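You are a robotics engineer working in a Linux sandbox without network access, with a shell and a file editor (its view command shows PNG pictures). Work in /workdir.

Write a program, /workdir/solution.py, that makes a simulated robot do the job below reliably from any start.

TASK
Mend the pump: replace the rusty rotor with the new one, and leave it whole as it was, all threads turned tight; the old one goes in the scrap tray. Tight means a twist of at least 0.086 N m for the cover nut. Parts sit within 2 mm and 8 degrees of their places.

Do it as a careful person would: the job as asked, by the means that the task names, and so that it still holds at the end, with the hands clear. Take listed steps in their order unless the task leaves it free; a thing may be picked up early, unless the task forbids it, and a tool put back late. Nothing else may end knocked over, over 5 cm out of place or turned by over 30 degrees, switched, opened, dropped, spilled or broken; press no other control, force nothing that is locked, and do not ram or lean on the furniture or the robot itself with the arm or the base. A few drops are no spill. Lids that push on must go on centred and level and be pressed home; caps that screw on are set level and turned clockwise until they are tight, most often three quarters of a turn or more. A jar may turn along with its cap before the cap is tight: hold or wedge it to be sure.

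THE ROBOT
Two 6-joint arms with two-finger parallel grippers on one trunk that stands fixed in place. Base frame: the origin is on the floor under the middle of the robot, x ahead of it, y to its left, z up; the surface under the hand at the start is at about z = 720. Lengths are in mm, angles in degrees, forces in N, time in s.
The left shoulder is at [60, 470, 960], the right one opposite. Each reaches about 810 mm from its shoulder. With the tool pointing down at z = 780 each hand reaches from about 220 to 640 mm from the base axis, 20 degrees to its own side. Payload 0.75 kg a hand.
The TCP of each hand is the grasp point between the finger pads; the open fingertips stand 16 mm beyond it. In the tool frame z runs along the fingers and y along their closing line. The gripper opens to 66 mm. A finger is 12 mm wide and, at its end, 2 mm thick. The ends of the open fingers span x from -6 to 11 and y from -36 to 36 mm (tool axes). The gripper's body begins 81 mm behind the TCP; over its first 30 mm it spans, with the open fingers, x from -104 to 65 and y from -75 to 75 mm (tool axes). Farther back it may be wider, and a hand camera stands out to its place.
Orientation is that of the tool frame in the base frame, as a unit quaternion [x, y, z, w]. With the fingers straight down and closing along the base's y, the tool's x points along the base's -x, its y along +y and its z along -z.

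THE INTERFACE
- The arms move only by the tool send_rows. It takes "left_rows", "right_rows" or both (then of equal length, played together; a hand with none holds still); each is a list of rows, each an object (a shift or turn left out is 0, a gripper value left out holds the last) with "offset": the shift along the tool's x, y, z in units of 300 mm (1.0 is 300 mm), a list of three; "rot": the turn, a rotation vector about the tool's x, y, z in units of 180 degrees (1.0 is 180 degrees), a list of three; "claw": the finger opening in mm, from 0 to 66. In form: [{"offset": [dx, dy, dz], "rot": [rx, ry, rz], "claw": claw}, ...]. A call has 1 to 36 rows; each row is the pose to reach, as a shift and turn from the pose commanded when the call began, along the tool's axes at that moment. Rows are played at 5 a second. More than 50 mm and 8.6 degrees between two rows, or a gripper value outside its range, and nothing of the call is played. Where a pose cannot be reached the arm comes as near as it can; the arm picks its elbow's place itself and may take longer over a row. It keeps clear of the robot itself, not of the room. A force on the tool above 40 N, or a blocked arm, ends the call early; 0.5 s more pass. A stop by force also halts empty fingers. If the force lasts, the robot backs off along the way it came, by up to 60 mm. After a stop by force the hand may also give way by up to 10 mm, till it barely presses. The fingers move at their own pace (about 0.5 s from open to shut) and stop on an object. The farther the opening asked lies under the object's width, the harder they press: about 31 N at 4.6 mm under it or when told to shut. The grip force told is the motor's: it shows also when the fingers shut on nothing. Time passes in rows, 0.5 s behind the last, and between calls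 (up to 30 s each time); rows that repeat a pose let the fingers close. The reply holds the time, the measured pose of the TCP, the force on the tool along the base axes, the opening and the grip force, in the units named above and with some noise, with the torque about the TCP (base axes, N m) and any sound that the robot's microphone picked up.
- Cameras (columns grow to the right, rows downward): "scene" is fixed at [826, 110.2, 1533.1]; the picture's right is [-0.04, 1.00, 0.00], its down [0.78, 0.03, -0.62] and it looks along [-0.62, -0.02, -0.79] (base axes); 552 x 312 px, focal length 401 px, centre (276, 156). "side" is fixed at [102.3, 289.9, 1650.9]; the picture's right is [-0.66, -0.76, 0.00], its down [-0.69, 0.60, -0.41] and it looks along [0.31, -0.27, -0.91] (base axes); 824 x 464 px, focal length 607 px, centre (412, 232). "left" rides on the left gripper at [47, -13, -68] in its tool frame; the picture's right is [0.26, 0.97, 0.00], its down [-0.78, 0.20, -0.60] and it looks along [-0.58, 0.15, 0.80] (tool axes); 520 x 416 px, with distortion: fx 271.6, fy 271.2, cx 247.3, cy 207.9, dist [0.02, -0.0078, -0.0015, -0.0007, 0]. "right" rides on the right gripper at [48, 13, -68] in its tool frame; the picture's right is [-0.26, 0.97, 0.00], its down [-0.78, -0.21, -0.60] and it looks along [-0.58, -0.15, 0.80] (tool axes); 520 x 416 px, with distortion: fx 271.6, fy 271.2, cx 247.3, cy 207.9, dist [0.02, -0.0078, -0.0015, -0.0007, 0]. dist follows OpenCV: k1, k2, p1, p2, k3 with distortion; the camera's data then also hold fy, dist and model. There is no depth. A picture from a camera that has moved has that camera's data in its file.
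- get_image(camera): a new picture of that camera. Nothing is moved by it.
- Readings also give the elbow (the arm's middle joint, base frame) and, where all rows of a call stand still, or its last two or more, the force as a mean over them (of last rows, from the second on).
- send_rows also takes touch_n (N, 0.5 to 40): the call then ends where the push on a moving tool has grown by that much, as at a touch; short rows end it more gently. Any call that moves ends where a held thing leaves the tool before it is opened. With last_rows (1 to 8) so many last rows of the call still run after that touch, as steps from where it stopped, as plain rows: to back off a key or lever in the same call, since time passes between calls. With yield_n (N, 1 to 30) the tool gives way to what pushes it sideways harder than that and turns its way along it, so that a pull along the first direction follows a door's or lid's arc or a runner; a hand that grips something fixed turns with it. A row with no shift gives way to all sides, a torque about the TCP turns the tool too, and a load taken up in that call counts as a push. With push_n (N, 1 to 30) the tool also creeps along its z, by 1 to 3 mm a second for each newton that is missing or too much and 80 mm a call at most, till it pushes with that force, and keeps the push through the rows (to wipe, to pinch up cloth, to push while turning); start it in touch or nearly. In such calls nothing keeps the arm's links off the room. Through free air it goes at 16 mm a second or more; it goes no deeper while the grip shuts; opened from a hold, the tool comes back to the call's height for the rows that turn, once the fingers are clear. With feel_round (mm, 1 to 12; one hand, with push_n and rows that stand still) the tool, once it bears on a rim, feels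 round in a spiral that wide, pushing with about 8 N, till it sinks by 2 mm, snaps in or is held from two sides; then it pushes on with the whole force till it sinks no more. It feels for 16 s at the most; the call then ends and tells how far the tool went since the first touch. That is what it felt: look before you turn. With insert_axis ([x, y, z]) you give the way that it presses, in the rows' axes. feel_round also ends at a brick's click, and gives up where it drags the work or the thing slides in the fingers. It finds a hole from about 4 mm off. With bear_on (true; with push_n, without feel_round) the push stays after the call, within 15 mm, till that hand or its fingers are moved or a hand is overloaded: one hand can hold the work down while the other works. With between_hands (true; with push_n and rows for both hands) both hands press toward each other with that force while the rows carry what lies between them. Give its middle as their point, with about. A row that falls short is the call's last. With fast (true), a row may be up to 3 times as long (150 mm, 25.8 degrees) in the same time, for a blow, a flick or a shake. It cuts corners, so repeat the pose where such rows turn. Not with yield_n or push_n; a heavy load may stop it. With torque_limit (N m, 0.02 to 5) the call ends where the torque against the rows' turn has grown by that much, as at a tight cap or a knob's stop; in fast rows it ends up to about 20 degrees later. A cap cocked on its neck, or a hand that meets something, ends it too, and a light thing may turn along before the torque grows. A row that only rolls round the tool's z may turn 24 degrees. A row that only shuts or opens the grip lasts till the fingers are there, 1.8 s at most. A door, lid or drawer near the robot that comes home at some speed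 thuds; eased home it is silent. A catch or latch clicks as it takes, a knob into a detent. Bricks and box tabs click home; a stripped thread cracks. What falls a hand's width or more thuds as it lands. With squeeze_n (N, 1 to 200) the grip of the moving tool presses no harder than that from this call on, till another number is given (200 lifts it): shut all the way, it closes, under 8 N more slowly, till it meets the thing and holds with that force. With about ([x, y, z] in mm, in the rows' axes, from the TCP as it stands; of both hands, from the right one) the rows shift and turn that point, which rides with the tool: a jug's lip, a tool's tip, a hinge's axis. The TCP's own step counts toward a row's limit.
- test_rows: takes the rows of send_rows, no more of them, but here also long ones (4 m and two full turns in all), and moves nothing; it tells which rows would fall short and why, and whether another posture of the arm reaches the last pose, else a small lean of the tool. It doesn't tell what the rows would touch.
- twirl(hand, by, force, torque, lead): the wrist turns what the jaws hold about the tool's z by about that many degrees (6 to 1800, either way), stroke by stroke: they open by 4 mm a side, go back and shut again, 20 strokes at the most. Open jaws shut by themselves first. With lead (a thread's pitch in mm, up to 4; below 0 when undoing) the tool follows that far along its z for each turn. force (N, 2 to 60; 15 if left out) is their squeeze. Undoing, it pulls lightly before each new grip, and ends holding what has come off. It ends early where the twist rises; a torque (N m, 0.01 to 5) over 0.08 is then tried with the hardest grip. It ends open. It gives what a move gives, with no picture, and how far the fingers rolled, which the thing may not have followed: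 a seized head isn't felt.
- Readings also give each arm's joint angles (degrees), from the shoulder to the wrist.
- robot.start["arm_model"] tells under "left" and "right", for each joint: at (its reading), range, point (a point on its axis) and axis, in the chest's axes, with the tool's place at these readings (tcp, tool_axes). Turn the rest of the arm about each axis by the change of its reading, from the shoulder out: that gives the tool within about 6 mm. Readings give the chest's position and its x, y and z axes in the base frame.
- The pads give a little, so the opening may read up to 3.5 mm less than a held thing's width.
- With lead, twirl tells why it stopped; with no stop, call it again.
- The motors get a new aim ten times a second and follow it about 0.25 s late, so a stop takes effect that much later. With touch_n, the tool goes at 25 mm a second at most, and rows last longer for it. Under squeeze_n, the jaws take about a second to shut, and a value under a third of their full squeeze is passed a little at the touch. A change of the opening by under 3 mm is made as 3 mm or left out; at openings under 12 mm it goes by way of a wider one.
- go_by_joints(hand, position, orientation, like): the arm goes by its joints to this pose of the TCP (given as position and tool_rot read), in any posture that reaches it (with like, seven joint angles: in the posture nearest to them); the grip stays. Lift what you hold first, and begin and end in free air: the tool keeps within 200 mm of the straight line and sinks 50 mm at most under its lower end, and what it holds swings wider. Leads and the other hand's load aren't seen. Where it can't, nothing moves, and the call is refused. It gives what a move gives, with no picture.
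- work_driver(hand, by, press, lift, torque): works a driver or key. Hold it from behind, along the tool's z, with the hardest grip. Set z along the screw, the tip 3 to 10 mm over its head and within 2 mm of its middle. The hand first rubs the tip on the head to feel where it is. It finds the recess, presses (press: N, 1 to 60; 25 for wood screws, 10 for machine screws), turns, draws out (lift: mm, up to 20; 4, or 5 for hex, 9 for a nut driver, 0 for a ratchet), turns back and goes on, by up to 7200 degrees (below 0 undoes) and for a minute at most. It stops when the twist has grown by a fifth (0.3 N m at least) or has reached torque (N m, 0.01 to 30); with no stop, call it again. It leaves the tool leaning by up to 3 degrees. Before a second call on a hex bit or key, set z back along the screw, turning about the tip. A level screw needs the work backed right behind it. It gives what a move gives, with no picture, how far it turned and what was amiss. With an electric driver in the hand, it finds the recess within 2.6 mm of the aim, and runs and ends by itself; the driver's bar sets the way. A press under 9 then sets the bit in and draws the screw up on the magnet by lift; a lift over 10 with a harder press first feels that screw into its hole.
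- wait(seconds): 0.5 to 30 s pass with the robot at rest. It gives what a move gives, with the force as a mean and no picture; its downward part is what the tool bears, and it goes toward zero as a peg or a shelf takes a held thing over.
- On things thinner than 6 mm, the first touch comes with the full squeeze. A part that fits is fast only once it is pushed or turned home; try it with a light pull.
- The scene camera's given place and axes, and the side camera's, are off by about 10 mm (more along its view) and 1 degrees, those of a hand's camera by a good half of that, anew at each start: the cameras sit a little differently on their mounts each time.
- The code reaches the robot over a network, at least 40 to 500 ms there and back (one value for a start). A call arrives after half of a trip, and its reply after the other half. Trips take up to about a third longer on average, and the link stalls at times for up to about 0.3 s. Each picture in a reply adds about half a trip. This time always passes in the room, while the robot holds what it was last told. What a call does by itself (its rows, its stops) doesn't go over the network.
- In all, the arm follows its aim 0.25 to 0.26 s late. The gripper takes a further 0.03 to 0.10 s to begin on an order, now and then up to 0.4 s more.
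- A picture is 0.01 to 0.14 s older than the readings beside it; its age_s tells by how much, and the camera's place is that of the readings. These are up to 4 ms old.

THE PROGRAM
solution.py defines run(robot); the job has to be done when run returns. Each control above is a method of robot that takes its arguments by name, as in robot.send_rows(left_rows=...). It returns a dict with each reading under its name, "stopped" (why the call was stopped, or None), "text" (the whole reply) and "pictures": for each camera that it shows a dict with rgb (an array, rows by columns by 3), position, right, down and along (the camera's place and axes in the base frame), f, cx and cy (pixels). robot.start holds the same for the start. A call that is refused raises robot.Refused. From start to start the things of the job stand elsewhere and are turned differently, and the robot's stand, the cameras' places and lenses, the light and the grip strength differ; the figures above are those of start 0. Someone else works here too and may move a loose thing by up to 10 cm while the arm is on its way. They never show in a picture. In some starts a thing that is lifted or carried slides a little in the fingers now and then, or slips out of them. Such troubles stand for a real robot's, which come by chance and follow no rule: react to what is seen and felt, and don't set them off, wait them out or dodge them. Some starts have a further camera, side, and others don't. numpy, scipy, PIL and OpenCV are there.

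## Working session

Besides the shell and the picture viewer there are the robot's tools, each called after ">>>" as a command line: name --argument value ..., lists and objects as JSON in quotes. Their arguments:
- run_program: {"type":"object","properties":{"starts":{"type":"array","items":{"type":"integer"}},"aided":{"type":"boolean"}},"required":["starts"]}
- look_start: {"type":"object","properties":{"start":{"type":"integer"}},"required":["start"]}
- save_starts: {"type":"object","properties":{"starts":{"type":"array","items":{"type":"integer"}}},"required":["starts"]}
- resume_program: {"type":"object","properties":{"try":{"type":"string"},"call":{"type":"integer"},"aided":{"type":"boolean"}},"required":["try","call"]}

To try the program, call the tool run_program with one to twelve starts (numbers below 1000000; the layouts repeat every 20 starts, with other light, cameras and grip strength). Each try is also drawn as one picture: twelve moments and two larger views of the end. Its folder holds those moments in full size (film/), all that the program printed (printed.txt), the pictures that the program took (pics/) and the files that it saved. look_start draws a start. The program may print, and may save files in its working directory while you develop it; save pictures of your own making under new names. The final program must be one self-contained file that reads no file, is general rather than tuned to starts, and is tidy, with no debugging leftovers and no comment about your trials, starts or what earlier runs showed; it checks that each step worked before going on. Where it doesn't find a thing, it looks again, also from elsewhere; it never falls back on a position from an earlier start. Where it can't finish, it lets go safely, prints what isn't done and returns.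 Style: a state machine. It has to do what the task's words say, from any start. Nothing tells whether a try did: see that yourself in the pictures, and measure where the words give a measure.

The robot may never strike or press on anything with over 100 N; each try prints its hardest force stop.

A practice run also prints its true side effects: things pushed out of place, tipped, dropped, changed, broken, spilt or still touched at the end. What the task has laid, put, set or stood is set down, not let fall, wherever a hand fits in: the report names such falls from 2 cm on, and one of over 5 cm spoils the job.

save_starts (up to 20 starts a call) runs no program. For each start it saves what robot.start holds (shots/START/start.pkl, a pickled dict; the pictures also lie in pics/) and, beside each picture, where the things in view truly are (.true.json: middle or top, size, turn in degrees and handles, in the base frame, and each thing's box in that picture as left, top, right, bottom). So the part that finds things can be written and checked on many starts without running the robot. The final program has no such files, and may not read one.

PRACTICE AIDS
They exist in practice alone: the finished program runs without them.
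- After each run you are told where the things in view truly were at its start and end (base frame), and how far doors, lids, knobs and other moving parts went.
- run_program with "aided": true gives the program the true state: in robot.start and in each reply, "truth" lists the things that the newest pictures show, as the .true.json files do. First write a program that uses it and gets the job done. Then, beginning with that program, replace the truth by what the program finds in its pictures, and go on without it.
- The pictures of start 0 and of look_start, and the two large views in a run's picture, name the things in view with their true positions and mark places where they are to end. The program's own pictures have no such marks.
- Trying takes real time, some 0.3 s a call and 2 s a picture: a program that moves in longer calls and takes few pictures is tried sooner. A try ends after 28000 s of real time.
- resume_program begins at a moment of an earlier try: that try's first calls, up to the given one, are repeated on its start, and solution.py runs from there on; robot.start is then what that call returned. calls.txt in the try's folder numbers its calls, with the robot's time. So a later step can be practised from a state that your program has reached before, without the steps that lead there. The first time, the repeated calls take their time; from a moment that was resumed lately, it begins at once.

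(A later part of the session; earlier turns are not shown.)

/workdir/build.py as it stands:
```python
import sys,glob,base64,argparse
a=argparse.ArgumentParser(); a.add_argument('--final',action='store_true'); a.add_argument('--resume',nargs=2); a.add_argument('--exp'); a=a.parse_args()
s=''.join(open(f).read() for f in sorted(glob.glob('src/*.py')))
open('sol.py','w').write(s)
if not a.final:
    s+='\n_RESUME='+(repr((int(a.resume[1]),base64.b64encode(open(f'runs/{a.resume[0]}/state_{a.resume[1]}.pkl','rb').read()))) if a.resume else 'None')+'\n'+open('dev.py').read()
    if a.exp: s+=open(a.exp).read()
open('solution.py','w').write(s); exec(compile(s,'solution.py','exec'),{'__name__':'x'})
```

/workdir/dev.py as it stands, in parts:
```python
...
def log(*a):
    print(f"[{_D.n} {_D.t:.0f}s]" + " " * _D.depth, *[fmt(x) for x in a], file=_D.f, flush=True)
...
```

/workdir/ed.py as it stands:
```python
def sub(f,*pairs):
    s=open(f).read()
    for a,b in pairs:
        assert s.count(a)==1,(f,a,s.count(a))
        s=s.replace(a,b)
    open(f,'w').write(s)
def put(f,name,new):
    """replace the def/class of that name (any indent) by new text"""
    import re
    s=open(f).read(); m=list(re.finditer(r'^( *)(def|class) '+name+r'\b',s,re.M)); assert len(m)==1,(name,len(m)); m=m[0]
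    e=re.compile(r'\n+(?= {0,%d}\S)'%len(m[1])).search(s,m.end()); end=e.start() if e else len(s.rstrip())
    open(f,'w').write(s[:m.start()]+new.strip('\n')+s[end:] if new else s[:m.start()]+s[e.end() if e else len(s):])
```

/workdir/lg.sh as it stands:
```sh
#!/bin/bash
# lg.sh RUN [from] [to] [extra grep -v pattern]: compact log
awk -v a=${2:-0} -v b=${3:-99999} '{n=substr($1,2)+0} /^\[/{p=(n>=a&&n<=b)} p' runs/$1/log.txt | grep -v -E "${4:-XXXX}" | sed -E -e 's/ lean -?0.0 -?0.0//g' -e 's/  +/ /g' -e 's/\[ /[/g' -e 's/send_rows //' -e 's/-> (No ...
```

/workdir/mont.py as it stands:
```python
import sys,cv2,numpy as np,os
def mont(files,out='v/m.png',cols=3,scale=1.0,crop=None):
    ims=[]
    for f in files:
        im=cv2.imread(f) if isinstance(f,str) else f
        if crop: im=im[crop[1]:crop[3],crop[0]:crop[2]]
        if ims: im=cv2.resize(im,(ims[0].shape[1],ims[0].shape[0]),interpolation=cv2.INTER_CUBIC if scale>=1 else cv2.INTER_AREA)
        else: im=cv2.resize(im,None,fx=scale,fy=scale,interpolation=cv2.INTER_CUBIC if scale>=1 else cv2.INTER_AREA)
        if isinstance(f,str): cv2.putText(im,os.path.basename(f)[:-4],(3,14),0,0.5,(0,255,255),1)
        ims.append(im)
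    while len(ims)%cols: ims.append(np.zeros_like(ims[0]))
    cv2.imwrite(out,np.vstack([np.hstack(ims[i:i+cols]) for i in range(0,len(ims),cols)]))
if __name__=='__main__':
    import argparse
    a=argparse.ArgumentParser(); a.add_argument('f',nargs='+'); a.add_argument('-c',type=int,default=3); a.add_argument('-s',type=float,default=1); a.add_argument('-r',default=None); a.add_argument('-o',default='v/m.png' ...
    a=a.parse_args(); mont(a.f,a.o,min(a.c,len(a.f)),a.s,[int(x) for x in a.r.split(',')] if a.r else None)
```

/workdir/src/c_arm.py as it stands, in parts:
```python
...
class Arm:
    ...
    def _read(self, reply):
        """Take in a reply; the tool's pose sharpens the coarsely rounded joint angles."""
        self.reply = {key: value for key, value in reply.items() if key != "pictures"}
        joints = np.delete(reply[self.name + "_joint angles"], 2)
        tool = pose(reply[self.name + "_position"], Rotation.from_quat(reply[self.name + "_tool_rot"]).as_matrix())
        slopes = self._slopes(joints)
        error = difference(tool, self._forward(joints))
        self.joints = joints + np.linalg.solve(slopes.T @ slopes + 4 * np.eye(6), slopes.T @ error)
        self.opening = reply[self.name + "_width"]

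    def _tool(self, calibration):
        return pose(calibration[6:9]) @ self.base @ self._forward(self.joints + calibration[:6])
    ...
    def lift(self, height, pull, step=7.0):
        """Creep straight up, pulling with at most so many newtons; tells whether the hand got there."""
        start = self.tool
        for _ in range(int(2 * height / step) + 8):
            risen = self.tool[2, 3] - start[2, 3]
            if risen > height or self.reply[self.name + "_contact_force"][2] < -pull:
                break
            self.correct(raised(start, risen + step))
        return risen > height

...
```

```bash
            arm.move(raised(part.pose @ grasp, height), 3)
        self.sight(part, [self.look(arm)], doubt)

    def grip(self, arm, part, grasp):
        """Shut the fingers on a part; they draw it into their middle."""
        for _ in range(4):
            arm.settle(part.pose @ grasp, 0.8, 1.4)
            arm.jaws(0)
            if abs(arm.opening - part.width) < 1.3:
                grip = inverse(arm.tool) @ part.pose
                arm.held, arm.grip = part, pose([0, -apply(grip, part.grip_height * UP)[1], 0]) @ grip
                return
            arm.jaws(part.width + 12)
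            if part in self.nuts and part.seated:
                self.sight_nut(arm, part, 30)
            elif not self.sight(part, [self.look(arm)], STANDING) and not part.seated:
                break
        raise Trouble(f"the fingers missed the {part.name}")

    def take(self, arm, part, grasp):
        """Pick a part up, drawing it straight off if it is on the pump."""
        self.reach_for(arm, part, grasp)
        self.grip(arm, part, grasp)
        if not part.on_pump():
            arm.move(raised(arm.tool, 20), 3)
        elif not arm.lift(42 if part is self.cover else 27, 28):
            raise Trouble(f"the {part.name} is stuck")
        part.seated = False
        self.sight_held(arm)

    def let_go(self, arm):
        """Open the fingers and rise clear of the part."""
        part = arm.held
        arm.relax()
        part.pose, arm.held = arm.tool @ arm.grip, None
        arm.jaws(part.width + 14)
        arm.move(raised(arm.tool, part.overhang(arm.tool) + 15), 4)

    def set_down(self, arm, goal):
        """Stand the held part on the table or in the tray."""
        part = arm.held
        self.travel(arm, raised(goal, 34) @ inverse(arm.grip))
        view = self.sight_held(arm)
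        if part is self.old and norm(goal[:2, 3] - self.tray.pose[:2, 3]) < 60:
            if not self.sight(self.tray, [view], STANDING):
                raise Trouble("the scrap tray is no longer where it was")
        arm.move(raised(goal, 10) @ inverse(arm.grip), 4)
        self.sight_held(arm)
        tool = goal @ inverse(arm.grip)
        arm.move(raised(tool, 3), 2)
        borne = arm.lower(raised(tool, -10), across=3)
        self.sight_held(arm)
        if not borne or part.pose[2, 3] > goal[2, 3] + 5:
            raise Trouble(f"the {part.name} doesn't come to stand at the right height")
        self.let_go(arm)
        part.pose = nudged(goal, difference(part.pose, goal) * [1, 1, 0, 0, 0, 1])
        if not self.sight(part, [self.look(arm)], STANDING):
            raise Trouble(f"the {part.name} didn't stay as it was set down")

    def put_aside(self, arm, spots):
        """Set the held part down on the easiest of some spots."""
        costs = [np.inf]
        if spots:
            tools = np.array([spot for spot, _ in spots]) @ inverse(arm.grip)
            costs = self.room(arm.held).strain(arm, tools, arm.held.width + 14) + [cost for _, cost in spots]
        if not np.isfinite(costs).any():
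            raise Trouble(f"there is no room for the {arm.held.name}")
        self.set_down(arm, spots[np.argmin(costs)][0])

    def insert(self, arm, goal, entry, play, twist):
        """Lower the held part to a pose in the pump; it first meets it entry mm higher up."""
        part = arm.held
        self.travel(arm, raised(goal, entry + 18) @ inverse(arm.grip))
        self.sight_held(arm)
        arm.move(raised(goal, entry + 6) @ inverse(arm.grip), 2)
        self.sight_held(arm)
        arm.settle(raised(goal, entry + 2.5) @ inverse(arm.grip), 0.5, 2)
        for radius in (0, 1.0, 1.6, 2.2, 1.6, 2.8):
            if radius:
                arm.wiggle(radius, twist * radius)
            arm.lower(raised(goal, -4) @ inverse(arm.grip))
            self.sight_held(arm)
            if part.pose[2, 3] < goal[2, 3] + play:
                part.seated = True
                return
        raise Trouble(f"the {part.name} doesn't go into its place")

    def leave_seated(self, arm, goal):
        """Let go of an inserted part, and see that it sits right."""
        part = arm.held
        self.let_go(arm)
        part.pose, part.seated = goal, False
        part.lost = not self.sight(part, [self.look(arm)], [0.4, 0.4, 1.0, 0.2, 0.2, 1.0])
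        self.note_seated(part)
        if part.lost or not part.seated:
            part.seated = False
            raise Trouble(f"the {part.name} doesn't sit right")

    # Nuts

    def sight_nut(self, arm, nut, doubt):
        """See how high a nut sits on its stud and how it is turned, which is known within doubt."""
        nut.pose = pose([*nut.seat[:2, 3], np.clip(nut.pose[2, 3], COVER_TOP, 71)], turn_z(yaw_of(nut.pose)))
        guesses = [turned(raised(nut.pose, height), yaw) for height in (0, -2.5, 2.5)
                   for yaw in range(-30, 30, 10) if abs(yaw) <= doubt]
        return self.sight(nut, [self.look(arm)], [0.2, 0.2, 1.0, 0.1, 0.1, min(doubt, 5)], (4, 3, 2, 2), guesses=guesses)

    def wound_up(self, arm, nut, way):
        """The grasp of a nut from which the wrist can turn it farthest: way 1 undoes, -1 tightens."""
        grasps = nut.grasps[nut.straight & arm.reaches(nut.pose @ nut.grasps, 2)]
        if not len(grasps):
            raise Trouble("a nut is out of reach")
        return max(grasps, key=lambda grasp: arm.roll_left(way, nut.pose @ grasp))

    def grip_nut(self, nut, way):
        """Take a nut that is on its stud by its flats; gives the arm."""
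        arm = self.room(nut).route(self.arms, nut, [(nut.pose, 0)], True)[0]
        self.travel(arm, raised(nut.pose @ self.wound_up(arm, nut, way), 28), nut.width + 20)
        if not self.sight_nut(arm, nut, 30):
            nut.lost, nut.seated = True, False
            raise Trouble("a nut isn't on its stud")
        for height, pace in ((14, 4), (0, 2)):
            grasp = self.wound_up(arm, nut, way)
            arm.move(raised(nut.pose @ grasp, height), pace, nut.width + 12)
            self.sight_nut(arm, nut, 3)
        self.grip(arm, nut, grasp)
        return arm

    def regrip(self, arm, nut, way):
        """Let go of a nut, wind the wrist back, and take it by its flats again."""
        arm.held, nut.pose = None, arm.tool @ arm.grip
        arm.relax()
        arm.jaws(nut.width + 12)
        grasp = self.wound_up(arm, nut, way)
        arm.roll(way * (arm.roll_left(way) - arm.roll_left(way, nut.pose @ grasp)))
        self.sight_nut(arm, nut, 1.5)
        self.grip(arm, nut, grasp)

    def unscrew(self, arm, nut):
        """Turn the held nut up its stud until a light pull lifts it off."""
        for stroke in range(14):
            arm.relax(-0.6)
            arm.roll(min(arm.roll_left(1), 300))
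            self.check_grip(arm)
            if (stroke >= 7 or nut.pose[2, 3] > COVER_TOP + 7.3) and arm.lift(8, 8):
                nut.seated = False
                self.sight_held(arm)
                return
            self.regrip(arm, nut, 1)
        raise Trouble("a nut doesn't come off")

    def screw_down(self, arm, nut):
        """Run the held nut down its stud until the twist reads tight."""
        idle = [0.0]
        for _ in range(14):
            arm.relax(1.1 if (arm.tool @ arm.grip)[2, 3] > COVER_TOP + 5 else 0.3)
            while arm.roll_left(-1) > 30:
                pace = 5 if (arm.tool @ arm.grip)[2, 3] < COVER_TOP + 2.5 else 15
                if arm.roll(-min(arm.roll_left(-1) - 25, 34 * pace), pace, torque_limit=0.08):
                    idle.append(arm.twist)
                elif self.tighten(arm, TIGHT_TWIST + max(np.median(idle) - 0.03, 0)):
                    return
                self.check_grip(arm)
            self.regrip(arm, nut, -1)
        raise Trouble("a nut doesn't get tight")

    def tighten(self, arm, twist):
        """Turn on in small steps; tells whether the twist got this high."""
        twists = [0.0]
        arm.relax()
        for _ in range(7):
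            arm.roll(-3, 3)
            twists.append(arm.twist)
            if np.mean(twists[-2:]) > twist:
                return True
        return False


# ---------------------------------------------------------------- the state machine

SETBACKS_PER_STATE = 6


class Job(Mechanic):
    """Each state does its work and names the next one; a trouble leads to the state recover."""

    def __init__(self, robot):
        super().__init__(robot)
        self.state = "survey"
        self.setbacks = Counter()
        self.trouble = None

    def run(self):
        while self.state:
            self.step()

    def step(self):
        try:
            self.state = getattr(self, self.state)()
        except (Trouble, self.robot.Refused) as trouble:
            self.trouble = str(trouble)
            self.setbacks[self.state] += 1
            self.state = "recover" if self.setbacks[self.state] <= SETBACKS_PER_STATE else "finish"

    def work_left(self):
        """The states that still have work to do, in their order."""
        opening = not self.new.seated
        needs = {"take_nut_off": opening and any(nut.seated for nut in self.nuts),
                 "take_cover_off": opening and self.cover.seated,
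                 "scrap_old_rotor": self.old.seated or not self.in_tray(self.old),
                 "fit_new_rotor": opening,
                 "put_cover_on": opening or not self.cover.seated,
                 "put_nut_on": not all(nut.tight for nut in self.nuts)}
        return [state for state, needed in needs.items() if needed]

    def survey(self):
        """Find the pump, set both arms right by it, and look over the table."""
        self.table = TableMap()
        views = [View(picture) for picture in self.robot.start["pictures"].values()]
        if self.setbacks:
            for arm in self.arms:
                arm.set_bench(pose())
            arm = self.arms[self.setbacks["survey"] % 2]
            views = self.look_round(arm, [330, -30 * arm.sign * self.setbacks["survey"], 1030])
            self.park(arm)
            views += [View(self.robot.get_image(camera=name)["pictures"][name])
                      for name in ("scene", "side") if name in self.robot.start["pictures"]]
        bench, views = find_pump(views, 720), []
        for arm in self.arms:
            arm.set_bench(bench)
        for arm in self.arms:
            self.travel(arm, arm.within_reach(arm.upright([-15, -55 * arm.sign, 165])))
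            if not arm.sight_fingers():
                raise Trouble(f"the {arm.name} camera doesn't show the fingers")
            if not self.look(arm, 60).shows_pump:
                raise Trouble("the pump isn't where it seemed to be")
            for x, y, z, yaw in ((-10, 50, 150, 80), (-15, 50, 135, 0)):
                arm.move(arm.within_reach(arm.upright([x, -y * arm.sign, z], yaw * arm.sign)))
                views.append(self.look(arm, 15))
            views += self.look_round(arm, [-30, -150 * arm.sign, 200])
        self.table.update(views, self.scenery())
        for thing in (self.tray, self.new):
            thing.lost = not self.find(thing, views)
        self.table.update(views, self.scenery())
        return "check"

    def check(self):
        """See that the loose things are where they were, find those that aren't, and choose the next step."""
        arm = self.working[-1]
        views = self.look_round(arm, [0, 0, 170])
        for thing in self.things:
            if not (thing.lost or thing.seated or thing is arm.held):
                thing.lost = not self.sight(thing, views, STANDING)
        for thing in self.things:
            if thing.lost:
                views += self.seek(thing, views)
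                if thing in self.parts and not thing.lost:
                    self.note_seated(thing)
        self.table.update(views, self.scenery())
        if arm.held or self.strays():
            return "clear_away"
        return (self.work_left() + ["finish"])[0]

    def strays(self):
        return [part for part in self.parts if not (part.lost or part.seated) and part.on_pump()]

    def take_nut_off(self):
        nut = next(nut for nut in self.nuts if nut.seated)
        kept = self.room(self.cover).route(self.arms, self.cover, self.spots_for(self.cover), False)[2]
        arm = self.grip_nut(nut, 1)
        self.unscrew(arm, nut)
        self.put_aside(arm, self.spots_for(nut, [COVER[0].at(kept)]))
        return "check"

    def take_cover_off(self):
        arm, grasp, goal = self.arrange(self.cover, self.spots_for(self.cover))
        self.take(arm, self.cover, grasp)
        self.set_down(arm, goal)
        return "check"

    def scrap_old_rotor(self):
        if self.tray.lost:
            raise Trouble("the scrap tray is nowhere to be seen")
        arm, grasp, goal = self.arrange(self.old, self.tray_spots())
        self.take(arm, self.old, grasp)
        self.set_down(arm, goal)
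        return "check"

    def fit_new_rotor(self):
        arm, grasp, goal = self.arrange(self.new, [(turned(self.new.seat, yaw), 0) for yaw in range(0, 360, 90)], True)
        self.travel(arm, raised(goal @ grasp, 40), 66)
        view = self.look(arm)
        ring = max((fit_pose([view], RING, pose([0, ECCENTRICITY, BODY_TOP], turn_z(yaw)), [0.4, 0.4, 0.3, 0.3, 0.3, 6])
                    for yaw in range(-36, 36, 9)), key=lambda fit: fit.score)
        goal = turned(goal, 1.25 * wrap(yaw_of(ring.pose), 72))
        self.take(arm, self.new, grasp)
        self.insert(arm, goal, 14, 2.5, 2.5)
        self.leave_seated(arm, goal)
        return "check"

    def put_cover_on(self):
        arm, grasp, goal = self.arrange(self.cover, [(self.cover.seat, 0)], True)
        self.travel(arm, raised(goal @ grasp, 45), 66)
        self.look(arm)
        self.take(arm, self.cover, grasp)
        self.insert(arm, goal, 38, 2.5, 1.0)
        self.leave_seated(arm, goal)
        return "check"

    def put_nut_on(self):
        nut = next(nut for nut in self.nuts if not nut.tight)
        if nut.seated:
            arm = self.grip_nut(nut, -1)
        else:
            starts = [turned(raised(nut.seat, 7.5), yaw) for yaw in range(0, 360, 10)]
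            arm, grasp, _ = self.arrange(nut, [(start, 0) for start in starts[::6]], True)
            self.take(arm, nut, grasp)
            goal = max(starts, key=lambda start: arm.reaches(start @ grasp, 6) * arm.roll_left(-1, start @ grasp))
            self.insert(arm, goal, 4.5, 2.2, 0)
        self.screw_down(arm, nut)
        self.let_go(arm)
        if not self.sight_nut(arm, nut, 30):
            raise Trouble("a nut isn't on its stud")
        if nut.pose[2, 3] > COVER_TOP + 1.8:
            self.unscrew(self.grip_nut(nut, 1), nut)
            raise Trouble("a nut jams on its stud")
        nut.tight = True
        return "check"

    def clear_away(self):
        """Set down a part that is left in the hand, or has fallen onto the pump."""
        arm = self.working[-1]
        part = arm.held or self.strays()[0]
        spots = [(spot, cost + 3 + tilt_of(spot) / 10) for spot, cost in self.room(part).free_spots(part, part.rests)]
        if part is self.old and not self.tray.lost:
            spots += self.tray_spots()
        if not arm.held:
            arm, grasp, _ = self.arrange(part, spots)
            self.take(arm, part, grasp)
        self.put_aside(arm, spots)
        return "check"

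    def recover(self):
        """Get the hand free of the work, noting a part that has slipped out of it."""
        if self.table.bare is None:
            return "survey"
        for arm in self.working:
            part = arm.held
            if part and arm.opening < part.width - 4:
                part.pose, part.lost, part.seated, arm.held = arm.tool @ arm.grip, True, False, None
            elif part and part.seated:
                self.let_go(arm)
            elif part and not arm.lift(45, 28):
                self.let_go(arm)
            if not arm.held:
                arm.jaws(max(arm.opening, 26))
                arm.move(arm.within_reach(raised(arm.tool, max(130 - arm.tool[2, 3], 5))), 8)
        return "check"

    def finish(self):
        """Leave the hands empty and clear, and tell what isn't done."""
        for arm in list(self.working):
            with suppress(Trouble, self.robot.Refused):
                if arm.held:
                    arm.lower(raised(arm.tool, -arm.tool[2, 3]), 6, 3)
                    self.let_go(arm)
            with suppress(Trouble, self.robot.Refused):
                self.park(arm)
        if self.work_left():
            print(f"Stopped, as {self.trouble}. Not done:", ", ".join(self.work_left()).replace("_", " "))
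        return None


def run(robot):
    Job(robot).run()
EOF
python - <<'EOF'
from ed import *
sub('src/b_vision.py',("self.score = self.hits / expected","self.score = self.hits / max(expected, 60)"),
("def likely_poses(views, solids, rests, places, count=12):","def likely_poses(views, solids, rests, places, count):"))
sub('dev.py',
('''for _n, _f in list(vars(Job).items()):
    if callable(_f) and not _n.startswith("_") and _n not in ("run", "step") + tuple(("scenery", "heights", "look", "check_grip", "wound_up")): _trace(Job, _n)''',
'''for _c in (Mechanic, Job):
  for _n, _f in list(vars(_c).items()):
    if callable(_f) and not _n.startswith("_") and _n not in ("run", "step", "scenery", "room", "look", "check_grip", "wound_up", "in_tray", "strays", "work_left", "spots_for", "tray_spots", "best_fit"): _trace(_c, _n)
_trace(Room, "route")
_bf = Mechanic.best_fit
def _best_fit(s, thing, views, guesses, *a, **k):
    _D.quiet = True; f = _bf(s, thing, views, guesses, *a, **k); _D.quiet = False; _draw(f)
    log("   posefit", views, f.hits, f.score, f.pose, thing.name, f.values); return f
Mechanic.best_fit = _best_fit
_tu = TableMap.update
def _update(s, views, solids):
    _tu(s, views, solids); f = s.votes[0] / (s.votes[1] + 1e-30); t = tops_of(solids)
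    cv2.imwrite(f"map_{_D.n:04d}.png", np.dstack([np.minimum(t * 2.5 + 60 * (t > 0), 255), 200 * s.bare * (t == 0), 200 * f * ~s.bare + 40 * (s.votes[1] > 0)]).astype(np.uint8)[::-1, ::-1])
TableMap.update = _update'''),
('''    for view, camera_of, X, px, nn in s.matches: view.rec''','''    if not _D.quiet: _draw(s)
def _draw(s):
    for view, camera_of, X, px, nn in s.matches: view.rec'''),
('class _D: n = 0;','class _D: quiet = False; n = 0;'),
('''f = _fp(views, solids, place, *a, **k); log("   posefit", views, f.hits, f.score, f.pose, f.values); return f''','''f = _fp(views, solids, place, *a, **k)
    if not _D.quiet: log("   posefit", views, f.hits, f.score, f.pose, f.values)
    return f'''),
('''            for a, b in zip(job.parts, fresh.parts): a.__dict__.update({k: v for k, v in b.__dict__.items() if k in ("solids", "grasps", "corners", "depth", "width") or k not in a.__dict__})
            for k, v in fresh.__dict__.items(): job.__dict__.setdefault(k, v)''','''            for a, b in zip(job.parts, fresh): a.__dict__.update({k: v for k, v in b.__dict__.items() if k not in ("pose", "lost", "seated", "tight") or k not in a.__dict__})'''),
("fresh = Job(proxy)","fresh = make_parts(); fresh = [*fresh[1:], *fresh[0]]"),
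('def _step2(s): checkpoint(s, fmt(s.state)); return _step(s)','''def _step2(s):
        if s.state == "recover": print(_D.n, s.trouble)
        checkpoint(s, fmt(s.state)); return _step(s)'''))
EOF
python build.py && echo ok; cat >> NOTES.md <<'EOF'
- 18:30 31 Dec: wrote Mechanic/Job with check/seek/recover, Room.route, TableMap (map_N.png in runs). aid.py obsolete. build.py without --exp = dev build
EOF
```

```text
pump cover [ -39. -149.   28.] y-45.0 t0
pump cover [ -40. -151.   12.] y-45.0 t0
pump cover [-113. -110.   12.] y-44.0 t0
pump cover [-119.    1.   30.] y-90.0 t1
pump cover [-118.    4.   12.] y-91.0 t0
pump cover [-155.   69.   12.] y-91.0 t0
ok
```

```bash
cd /workdir && python - <<'EOF'
from ed import *
sub('src/c_arm.py',('''        self.opening = reply[self.name + "_width"]
''','''        self.opening = reply[self.name + "_width"]
        self.pull, self.twist = -reply[self.name + "_contact_force"][2], reply[self.name + "_torque"][2]
'''),('self.reply[self.name + "_contact_force"][2] < -pull','self.pull > pull'))
EOF
python build.py
```

```text
(no output)
```

>>> run_program --starts '[27,33]' --aided true

```text
start 27: the program ran to its end; ended at 1302 s after 675 calls; force stops 0; side effects: none; picture: runs/020_start27/film.png
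truly, at the start (base frame, mm): rotor middle [453.0, 103.0, 751.0], turned -145.0 degrees; pump cover middle [370.0, 120.0, 786.0], turned -90.0 degrees; cover nut middle [370.0, 168.0, 788.0], turned -90.0 degrees; cover nut middle [370.0, 72.0, 788.0], turned -90.0 degrees; rusty rotor middle [370.0, 120.0, 781.0], turned -90.0 degrees; scrap top [410.0, 290.0, 724.0], turned -90.0 degrees; rotor rest middle [467.0, 61.0, 731.0], turned -91.0 degrees; kitchen roll middle [620.0, 320.0, 835.0], turned 90.0 degrees; leaflet middle [647.0, 37.0, 853.0], turned -91.0 degrees; scrap tray middle [410.0, 290.0, 735.0], turned -90.0 degrees; folded blue shorts middle [329.0, -362.0, 744.0], turned -89.0 degrees; folded blue shorts middle [333.0, -358.0, 728.0], turned -91.0 degrees
truly, at the end (base frame, mm): rotor middle [370.0, 120.0, 781.0], turned 1.0 degrees; pump cover middle [370.0, 120.0, 786.0], turned -90.0 degrees; cover nut middle [370.0, 168.0, 788.0], turned 177.0 degrees; cover nut middle [370.0, 72.0, 788.0], turned 165.0 degrees; rusty rotor middle [412.0, 295.0, 755.0], turned -136.0 degrees; scrap top [410.0, 290.0, 724.0], turned -90.0 degrees; folded blue shorts middle [329.0, -362.0, 744.0], turned -89.0 degrees; folded blue shorts middle [333.0, -358.0, 728.0], turned -91.0 degrees; scrap tray middle [410.0, 290.0, 735.0], turned -90.0 degrees; kitchen roll middle [620.0, 320.0, 835.0], turned 90.0 degrees

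start 33: the program ran to its end; ended at 1263 s after 799 calls; force stops 0; side effects: none; picture: runs/020_start33/film.png
truly, at the start (base frame, mm): rotor middle [299.0, -55.0, 751.0], turned -77.0 degrees; pump cover middle [370.0, 20.0, 786.0], turned -90.0 degrees; cover nut middle [370.0, 68.0, 788.0], turned -90.0 degrees; cover nut middle [370.0, -28.0, 788.0], turned -90.0 degrees; rusty rotor middle [370.0, 20.0, 781.0], turned -90.0 degrees; scrap top [410.0, 190.0, 724.0], turned -90.0 degrees; rotor rest middle [440.0, -150.0, 731.0], turned -90.0 degrees; leaflet middle [634.0, -62.0, 853.0], turned -90.0 degrees; scrap tray middle [410.0, 190.0, 735.0], turned -90.0 degrees; kitchen roll middle [620.0, 220.0, 835.0], turned 90.0 degrees; folded blue shorts middle [329.0, -462.0, 744.0], turned -89.0 degrees; folded blue shorts middle [334.0, -458.0, 728.0], turned -91.0 degrees
truly, at the end (base frame, mm): rotor middle [370.0, 20.0, 781.0], turned 0.0 degrees; pump cover middle [370.0, 20.0, 786.0], turned -90.0 degrees; cover nut middle [370.0, 68.0, 788.0], turned -133.0 degrees; cover nut middle [370.0, -28.0, 788.0], turned 95.0 degrees; rusty rotor middle [411.0, 195.0, 755.0], turned -132.0 degrees; scrap top [410.0, 190.0, 724.0], turned -90.0 degrees; folded blue shorts middle [329.0, -462.0, 744.0], turned -89.0 degrees; folded blue shorts middle [334.0, -458.0, 728.0], turned -91.0 degrees; scrap tray middle [410.0, 190.0, 735.0], turned -90.0 degrees; rotor rest middle [440.0, -150.0, 731.0], turned -90.0 degrees; kitchen roll middle [620.0, 220.0, 835.0], turned 90.0 degrees
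285 the right hand was stopped
323 the cover slipped out of the fingers
```

```bash
cd /workdir; cat > ev.sh <<'EOF'
#!/bin/bash
# ev.sh RUN...: states and troubles
for r in "$@"; do echo "## $r: $(grep -E '=== STATE' runs/$r/log.txt | sed -E 's/^\[([0-9]+) .*STATE (.*)/\1:\2/' | grep -v check | tr '\n' ' ') $(tail -1 runs/$r/log.txt)"; grep -E "TROUBLE|REFUSED|CRASH| seek | find |SAYS.*(reach|body|force|block)" runs/$r/log.txt | awk '!/TROUBLE/ || $1!=p {print} /TROUBLE/{p=$1}' | sed -E -e 's/  +/ /g' -e 's/\[view[^]]*\]//g' | cut -c1-${W:-190}; done
EOF
chmod +x ev.sh; ./ev.sh 020_start27 020_start33; python mont.py runs/020_start27/map_*.png runs/020_start33/map_*.png -c 7 -s 0.8
```

```text
## 020_start27: 0:survey 53:take_nut_off 158:take_nut_off 263:take_cover_off 304:scrap_old_rotor 344:fit_new_rotor 392:put_cover_on 446:put_nut_on 558:put_nut_on 673:finish  [675 1302s] END real 1568.32 cpu 69.90
[45 89s] find Job scrap tray  -> True
[45 89s] find Job new rotor  -> True
## 020_start33: 0:survey 53:take_nut_off 162:take_nut_off 271:take_cover_off 285:recover 304:take_cover_off 323:recover 341:take_cover_off 388:scrap_old_rotor 429:fit_new_rotor 479:put_cover_on 541:put_nut_on 665:put_nut_on 797:finish  [799 1263s] END real 1575.98 cpu 94.98
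[45 74s] find Job scrap tray  -> True
[45 74s] find Job new rotor  -> True
[285 466s] correct right <-0.1 -3.4 113.0 yaw -90 lean 0.1 0.3 v> TROUBLE the right hand was stopped
[295 477s] find Job cover  -> True
[304 496s] seek Job cover  -> 
[323 525s] sight_held Job right TROUBLE the cover slipped out of the fingers
[333 535s] find Job cover  -> True
[341 553s] seek Job cover  -> 
```

View /workdir/v/m.png

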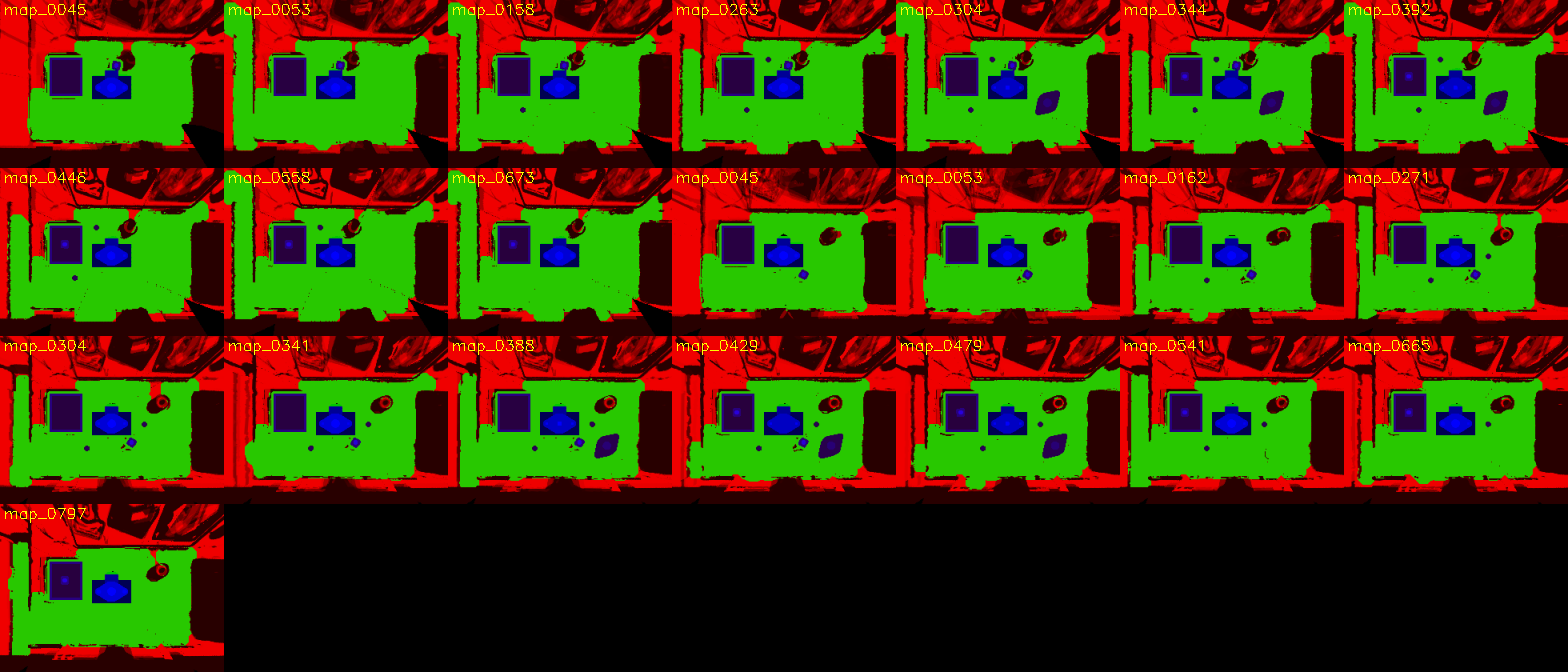

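```bash
cd /workdir; cat > tt.py <<'EOF'
"""tt.py RUN... : per nut, torque readings at the end of tightening; slides in the grip; wiggles"""
import sys,re
for run in sys.argv[1:]:
    L=open(f'runs/{run}/log.txt').read().split('\n'); out=[]; cur=None; ws=0; tot=0
    for i,l in enumerate(L):
        m=re.search(r'T \[\S+ \S+ (\S+)\] w (\S+) (\S+)',l)
        if m: last=f"{float(m[1])*100:.0f}"+(f"(w{float(m[2]):.1f})" if float(m[2])>12.7 else ''); g=m[3]
        if 'torque grew' in l: cur=(cur or [])+['STOP'+l.split()[0][1:]+':'+last]
        if cur is not None and re.search(r'roll \w+ -\d(\.\d+)? ',l): cur.append(last)
        m=re.search(r' roll \w+ -(\S+) .*torque_limit',l)
        if m: tot+=float(m[1])
        if ' wiggle ' in l: ws+=1
        if ' insert ' in l:
            z=next(re.search(r'<\S+ \S+ (\S+)',k)[1] for k in L[i::-1] if 'posefit' in k); out.append(f'ins:{ws}@{z}'); ws=0; tot=0
        if ' screw_down ' in l:
            y=next((re.search(r'cover nut \[.*?\] y(\S+)',k)[1] for k in L[i:] if 'TRUTH' in k and 'cover nut' in k),'?')
            z=next((re.search(r'<\S+ \S+ (\S+)',k)[1] for k in L[i:] if 'posefit' in k),'?')
            out.append(' '.join(cur or [])+f' g{g} ~{tot:.0f} z{z} y{y} |'); cur=None
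        if ' sight_held ' in l and 'posefit' in L[i-2]:
            v=[float(x) for x in re.search(r'\[([^\[]*)\]$',L[i-2])[1].split()]; sc=float(L[i-2].split('] ')[2].split()[1])
            if max(map(abs,v[:3]))>1.6 or max(map(abs,v[3:]))>2.5 or 'False' in L[i-1]: out.append(f"[slide {l.split()[0][1:]} {L[i-1].split('Job ')[1].split(' [')[0]} {sc} {[round(x,1) for x in v]}]")
    print(run,*out)
EOF
python tt.py 020_start27 020_start33; ./lg.sh 020_start33 279 325 '  fit |  \. |TRUTHx' | cut -c1-170
```

```text
020_start27 [slide 326 rusty rotor 0.67 [-0.3, 0.0, 3.6, -0.1, -1.0, 0.9]] ins:0@31.0 [slide 407 cover 0.92 [-0.1, 0.0, 2.4, -0.0, 0.1, 2.9]] ins:0@54.0 ins:0@68.8 STOP541:-6 22 23 g33.30 ~2285 z62.5 y177.0 | ins:0@69.7 STOP655:-8 13 15 20 g32.40 ~2285 z62.5 y165.0 |
020_start33 [slide 374 cover 0.89 [-0.2, 0.1, -1.6, -0.1, -0.3, -0.4]] [slide 451 new rotor 0.65 [-0.3, 0.1, -1.6, -0.3, -2.5, 0.4]] [slide 467 new rotor 0.23 [0.0, 0.0, -1.6, -0.0, 0.1, 0.0]] ins:0@28.3 [slide 529 cover 0.85 [-0.3, -0.3, -2.3, 0.8, 0.3, 0.0]] ins:0@54.1 ins:0@69.8 STOP648:-6 15 24 g23.00 ~2284 z62.9 y-133.0 | ins:0@68.9 STOP780:-17 15 21 g23.00 ~2281 z62.4 y95.0 |
[279 457s] grip right cover <-0.0 -2.3 26.6 yaw -90 v> -> None
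[280 459s] correct right <-0.1 -3.4 84.9 yaw -90 lean 0.1 0.3 v> at <-0.2 -4.0 79.8 yaw -90 lean -0.1 0.2 v> press -2.51
[281 460s] correct right <-0.1 -3.4 86.8 yaw -90 lean 0.1 0.3 v> at <-0.2 -4.0 85.8 yaw -90 lean 0.1 0.5 v> press -2.97
[282 462s] correct right <-0.1 -3.4 92.8 yaw -90 lean 0.1 0.3 v> at <-0.2 -3.3 90.5 yaw -90 lean 0.2 0.2 v> press -3.22
[283 464s] correct right <-0.1 -3.4 97.5 yaw -90 lean 0.1 0.3 v> at <0.0 -3.5 97.3 yaw -90 lean 0.1 -0.0 v> press -3.02
[284 465s] correct right <-0.1 -3.4 104.3 yaw -90 lean 0.1 0.3 v> at <0.3 -3.3 106.0 yaw -90 lean -0.2 -0.3 v> press -2.71
[285 466s] SAYS stopped in row 3 (right hand): the held thing left the tool; the commanded pose is now the measured one
[285 466s] correct right <-0.1 -3.4 113.0 yaw -90 lean 0.1 0.3 v> TROUBLE the right hand was stopped
[285 466s] lift right 42 28 TROUBLE the right hand was stopped
[285 466s] take right cover <-0.0 -2.3 26.6 yaw -90 v> TROUBLE the right hand was stopped
[285 466s] take_cover_off TROUBLE the right hand was stopped
[285 466s] === STATE recover
[287 469s] move right <0.9 -2.8 130.0 yaw -90 lean -0.3 -0.4 v> 8 at <1.4 -2.6 130.1 yaw -90 lean -0.4 -0.4 v> press -2.62
[287 469s] recover -> check
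[287 469s] === STATE check
[288 471s] move right <0.0 0.0 170.0 yaw -76 v> 20 66 at <1.2 0.5 170.9 yaw -76 lean -0.1 -0.2 v> press -0.21
[288 471s] travel right <0.0 0.0 170.0 yaw -76 v> 66 -> None
[290 473s] roll right 90 at <-0.3 1.7 170.7 yaw 15 lean 0.1 0.0 v> press -0.77
[292 475s] roll right 90 at <-1.1 -0.7 161.1 yaw 105 lean 0.2 0.8 v> press -0.88
[294 477s] roll right 90 at <-1.3 -0.1 164.0 yaw -165 lean 0.2 0.6 v> press -0.79
[295 477s] look_round right [0 0 170] -> [view289 view291 view293 view295]
[295 477s] posefit [view289 view291 view293 view295] 171 0.87 <40.3 170.7 -3.3 yaw 0 lean 0.2 1.0> scrap tray [-0.05 -0.06 -0.07 -0.28 0.04 0. ]
[295 477s] sight scrap tray [view289 view291 view293 view295] [4 4 0.70 0.50 0.50 8] -> True
[295 477s] posefit [view289 view291 view293 view295] 217 0.70 <-71.1 -75.2 0.1 yaw 13 lean 0.6 0.2> new rotor [0.31 -0.14 0.41 0.05 0.07 0.72]
[295 477s] sight new rotor [view289 view291 view293 view295] [4 4 0.70 0.50 0.50 8] -> True
[295 477s] posefit [view289 view291 view293 view295] 143 0.63 <-92.8 92.2 -0.3 yaw -169 lean 0.2 -0.2> nut [-0.12 -0.08 -0.12 0.05 0.05 3.45]
[295 477s] sight nut [view289 view291 view293 view295] [4 4 0.70 0.50 0.50 8] -> True
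[295 477s] posefit [view289 view291 view293 view295] 418 0.64 <-2.8 -122.7 -0.4 yaw -1 lean 0.1 0.0> nut [0.04 0.05 0.35 -0.04 0.02 1.71]
[295 477s] sight nut [view289 view291 view293 view295] [4 4 0.70 0.50 0.50 8] -> True
[295 477s] posefit [view289 view291 view293 view295] 663 0.97 <0.1 -0.4 54.2 yaw -0 lean -0.0 -0.1> cover [0.1 -0.36 0.16 0.07 -0.02 -0.1 ]
[295 477s] posefit [view289 view291 view293 view295] 663 0.97 <0.1 -0.4 54.2 yaw -0 lean -0.0 -0.1> cover [0.1 -0.36 0.17 0.09 -0.03 -0.1 ]
[295 477s] find cover [view289 view291 view293 view295] -> True
[297 490s] move right <-27.2 21.7 165.0 yaw -162 v> 20 66 at <-28.1 22.9 163.1 yaw -162 v> press -0.38
[297 490s] travel right <-27.2 21.7 165.0 yaw -162 v> 66 -> None
[299 492s] roll right -90 at <-28.4 21.7 158.6 yaw 108 lean 0.1 0.4 v> press -0.41
[301 494s] roll right -90 at <-29.4 21.6 158.4 yaw 18 lean 0.4 0.5 v> press -0.49
[303 496s] roll right -90 at <-28.4 21.5 159.6 yaw -72 lean 0.1 0.4 v> press -0.45
[304 496s] look_round right [-12.73 47.97 165. ] -> [view298 view300 view302 view304]
[304 496s] posefit [view298 view300 view302 view304] 592 0.97 <-0.2 -0.2 53.9 yaw -0 lean -0.0 -0.2> cover [-0.3 0.15 -0.22 0.15 0.02 -0.06]
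[304 496s] sight cover [view298 view300 view302 view304] [4 4 0.70 0.50 0.50 8] -> True
[304 496s] seek cover [view289 view291 view293 view295] -> [view298 view300 view302 view304]
[304 496s] note_seated cover -> None
[304 496s] check -> take_cover_off
[304 496s] === STATE take_cover_off
[304 496s] route Room [right left] cover [[<-57.0 -195.0 0.0 yaw 0> 3.07] [<-102.0 -186.0 0.0 yaw 0> 3.15] [<-102.0 210.0 0.0 yaw 0> 3.55] [<-12.0 -213.0 0.0 yaw 0> 3.99]
[304 496s] arrange cover [[<-57.0 -195.0 0.0 yaw 0> 3.07] [<-102.0 -186.0 0.0 yaw 0> 3.15] [<-102.0 210.0 0.0 yaw 0> 3.55] [<-12.0 -213.0 0.0 yaw 0> 3.99] [<-111.0 255.0 
[305 500s] roll right 215.35 at <-28.3 21.7 159.3 yaw 143 lean 0.1 0.4 v> press -0.64
[306 502s] move right <-2.5 -0.3 121.7 yaw 180 lean -0.0 -0.2 v> 20 41.30 at <-1.4 -1.2 122.3 yaw 180 lean -0.0 -0.2 v> press -2.44
[306 502s] travel right <-2.5 -0.3 121.7 yaw 180 lean -0.0 -0.2 v> 41.30 -> None
[307 502s] posefit [view307] 154 0.96 <-0.2 -0.2 53.9 yaw -0 lean 0.0 -0.2> cover [0.05 -0.01 0.01 -0.01 0.01 0.07]
[307 502s] sight cover [view307] [0.30 0.30 0.10 0.10 0.10 0.50] [12 8 5 3 2 2] -> True
[308 505s] move right <-2.5 -0.3 101.7 yaw 180 lean 0.0 -0.2 v> 3 at <-4.1 -1.0 100.6 yaw 180 lean 0.1 0.1 v> press -0.03
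[309 505s] posefit [view309] 138 0.93 <-0.1 -0.2 53.9 yaw -0 lean 0.0 -0.2> cover [0.01 0.01 0. -0. 0.01 0.04]
[309 505s] sight cover [view309] [0.30 0.30 0.10 0.10 0.10 0.50] [6 4 2 2] -> True
[310 507s] move right <-2.4 -0.3 80.5 yaw 180 lean 0.0 -0.2 v> 3 at <-3.2 -0.9 82.0 yaw 180 lean 0.1 -0.2 v> press 0.27
[311 507s] posefit [view311] 129 0.92 <-0.1 -0.2 53.9 yaw -0 lean 0.0 -0.2> cover [0.01 -0. -0.01 0. 0. -0.02]
[311 507s] sight cover [view311] [0.30 0.30 0.10 0.10 0.10 0.50] -> True
[311 507s] reach_for right cover <-2.3 0.0 26.6 yaw -180 v> -> None
[312 509s] correct right <-2.4 -0.3 80.5 yaw 180 lean 0.0 -0.2 v> at <-2.1 -0.1 78.4 yaw 180 lean 0.0 -0.1 v> press -0.28
[313 510s] correct right <-2.4 -0.3 80.5 yaw 180 lean 0.0 -0.2 v> at <-3.5 -2.5 78.9 yaw 180 lean 0.3 0.4 v> press -2.44
[314 511s] correct right <-2.4 -0.3 80.5 yaw 180 lean 0.0 -0.2 v> at <-2.9 -0.7 81.6 yaw -180 lean 0.1 -0.2 v> press -2.18
[314 511s] settle right <-2.4 -0.3 80.5 yaw 180 lean 0.0 -0.2 v> 0.80 1.40 at <-2.9 -0.7 81.6 yaw -180 lean 0.1 -0.2 v> press -2.18
[315 512s] grip right cover <-2.3 0.0 26.6 yaw -180 v> -> None
[316 514s] correct right <-2.2 -0.2 89.1 yaw -180 lean -0.0 -0.3 v> at <-2.0 0.4 87.3 yaw -180 lean -0.1 -0.2 v> press -3.03
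[317 516s] correct right <-2.2 -0.2 94.3 yaw -180 lean -0.0 -0.3 v> at <-3.0 -0.9 94.4 yaw -180 lean 0.2 -0.2 v> press -2.77
[318 517s] correct right <-2.2 -0.2 101.4 yaw -180 lean -0.0 -0.3 v> at <-2.9 -0.5 96.3 yaw -180 lean 0.0 -0.2 v> press -3.21
[319 519s] correct right <-2.2 -0.2 103.3 yaw -180 lean -0.0 -0.3 v> at <-2.8 -0.5 101.8 yaw -180 lean 0.0 -0.4 v> press -3.22
[320 520s] correct right <-2.2 -0.2 108.8 yaw -180 lean -0.0 -0.3 v> at <-2.3 -0.4 108.3 yaw -180 lean -0.3 -0.5 v> press -3.17
[321 522s] correct right <-2.2 -0.2 115.3 yaw -180 lean -0.0 -0.3 v> at <-1.2 0.9 118.4 yaw -180 lean -0.7 -1.1 v> press -2.84
[322 524s] correct right <-2.2 -0.2 125.4 yaw -180 lean -0.0 -0.3 v> at <-1.0 1.1 123.9 yaw -180 lean -0.9 -1.4 v> press -2.81
[323 525s] correct right <-2.2 -0.2 130.9 yaw -180 lean -0.0 -0.3 v> at <-3.2 -1.2 126.9 yaw -180 lean -0.2 -1.0 v> press -3.03
[323 525s] lift right 42 28 at <-3.2 -1.2 126.9 yaw -180 lean -0.2 -1.0 v> press -3.03
[323 525s] sight_held right TROUBLE the cover slipped out of the fingers
[323 525s] take right cover <-2.3 0.0 26.6 yaw -180 v> TROUBLE the cover slipped out of the fingers
[323 525s] take_cover_off TROUBLE the cover slipped out of the fingers
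[323 525s] === STATE recover
[325 528s] move right <-2.7 -0.7 138.0 yaw -180 lean -0.4 -1.1 v> 8 at <-2.3 -0.1 139.8 yaw -180 lean -0.4 -1.2 v> press -2.61
[325 528s] recover -> check
[325 528s] === STATE check
```

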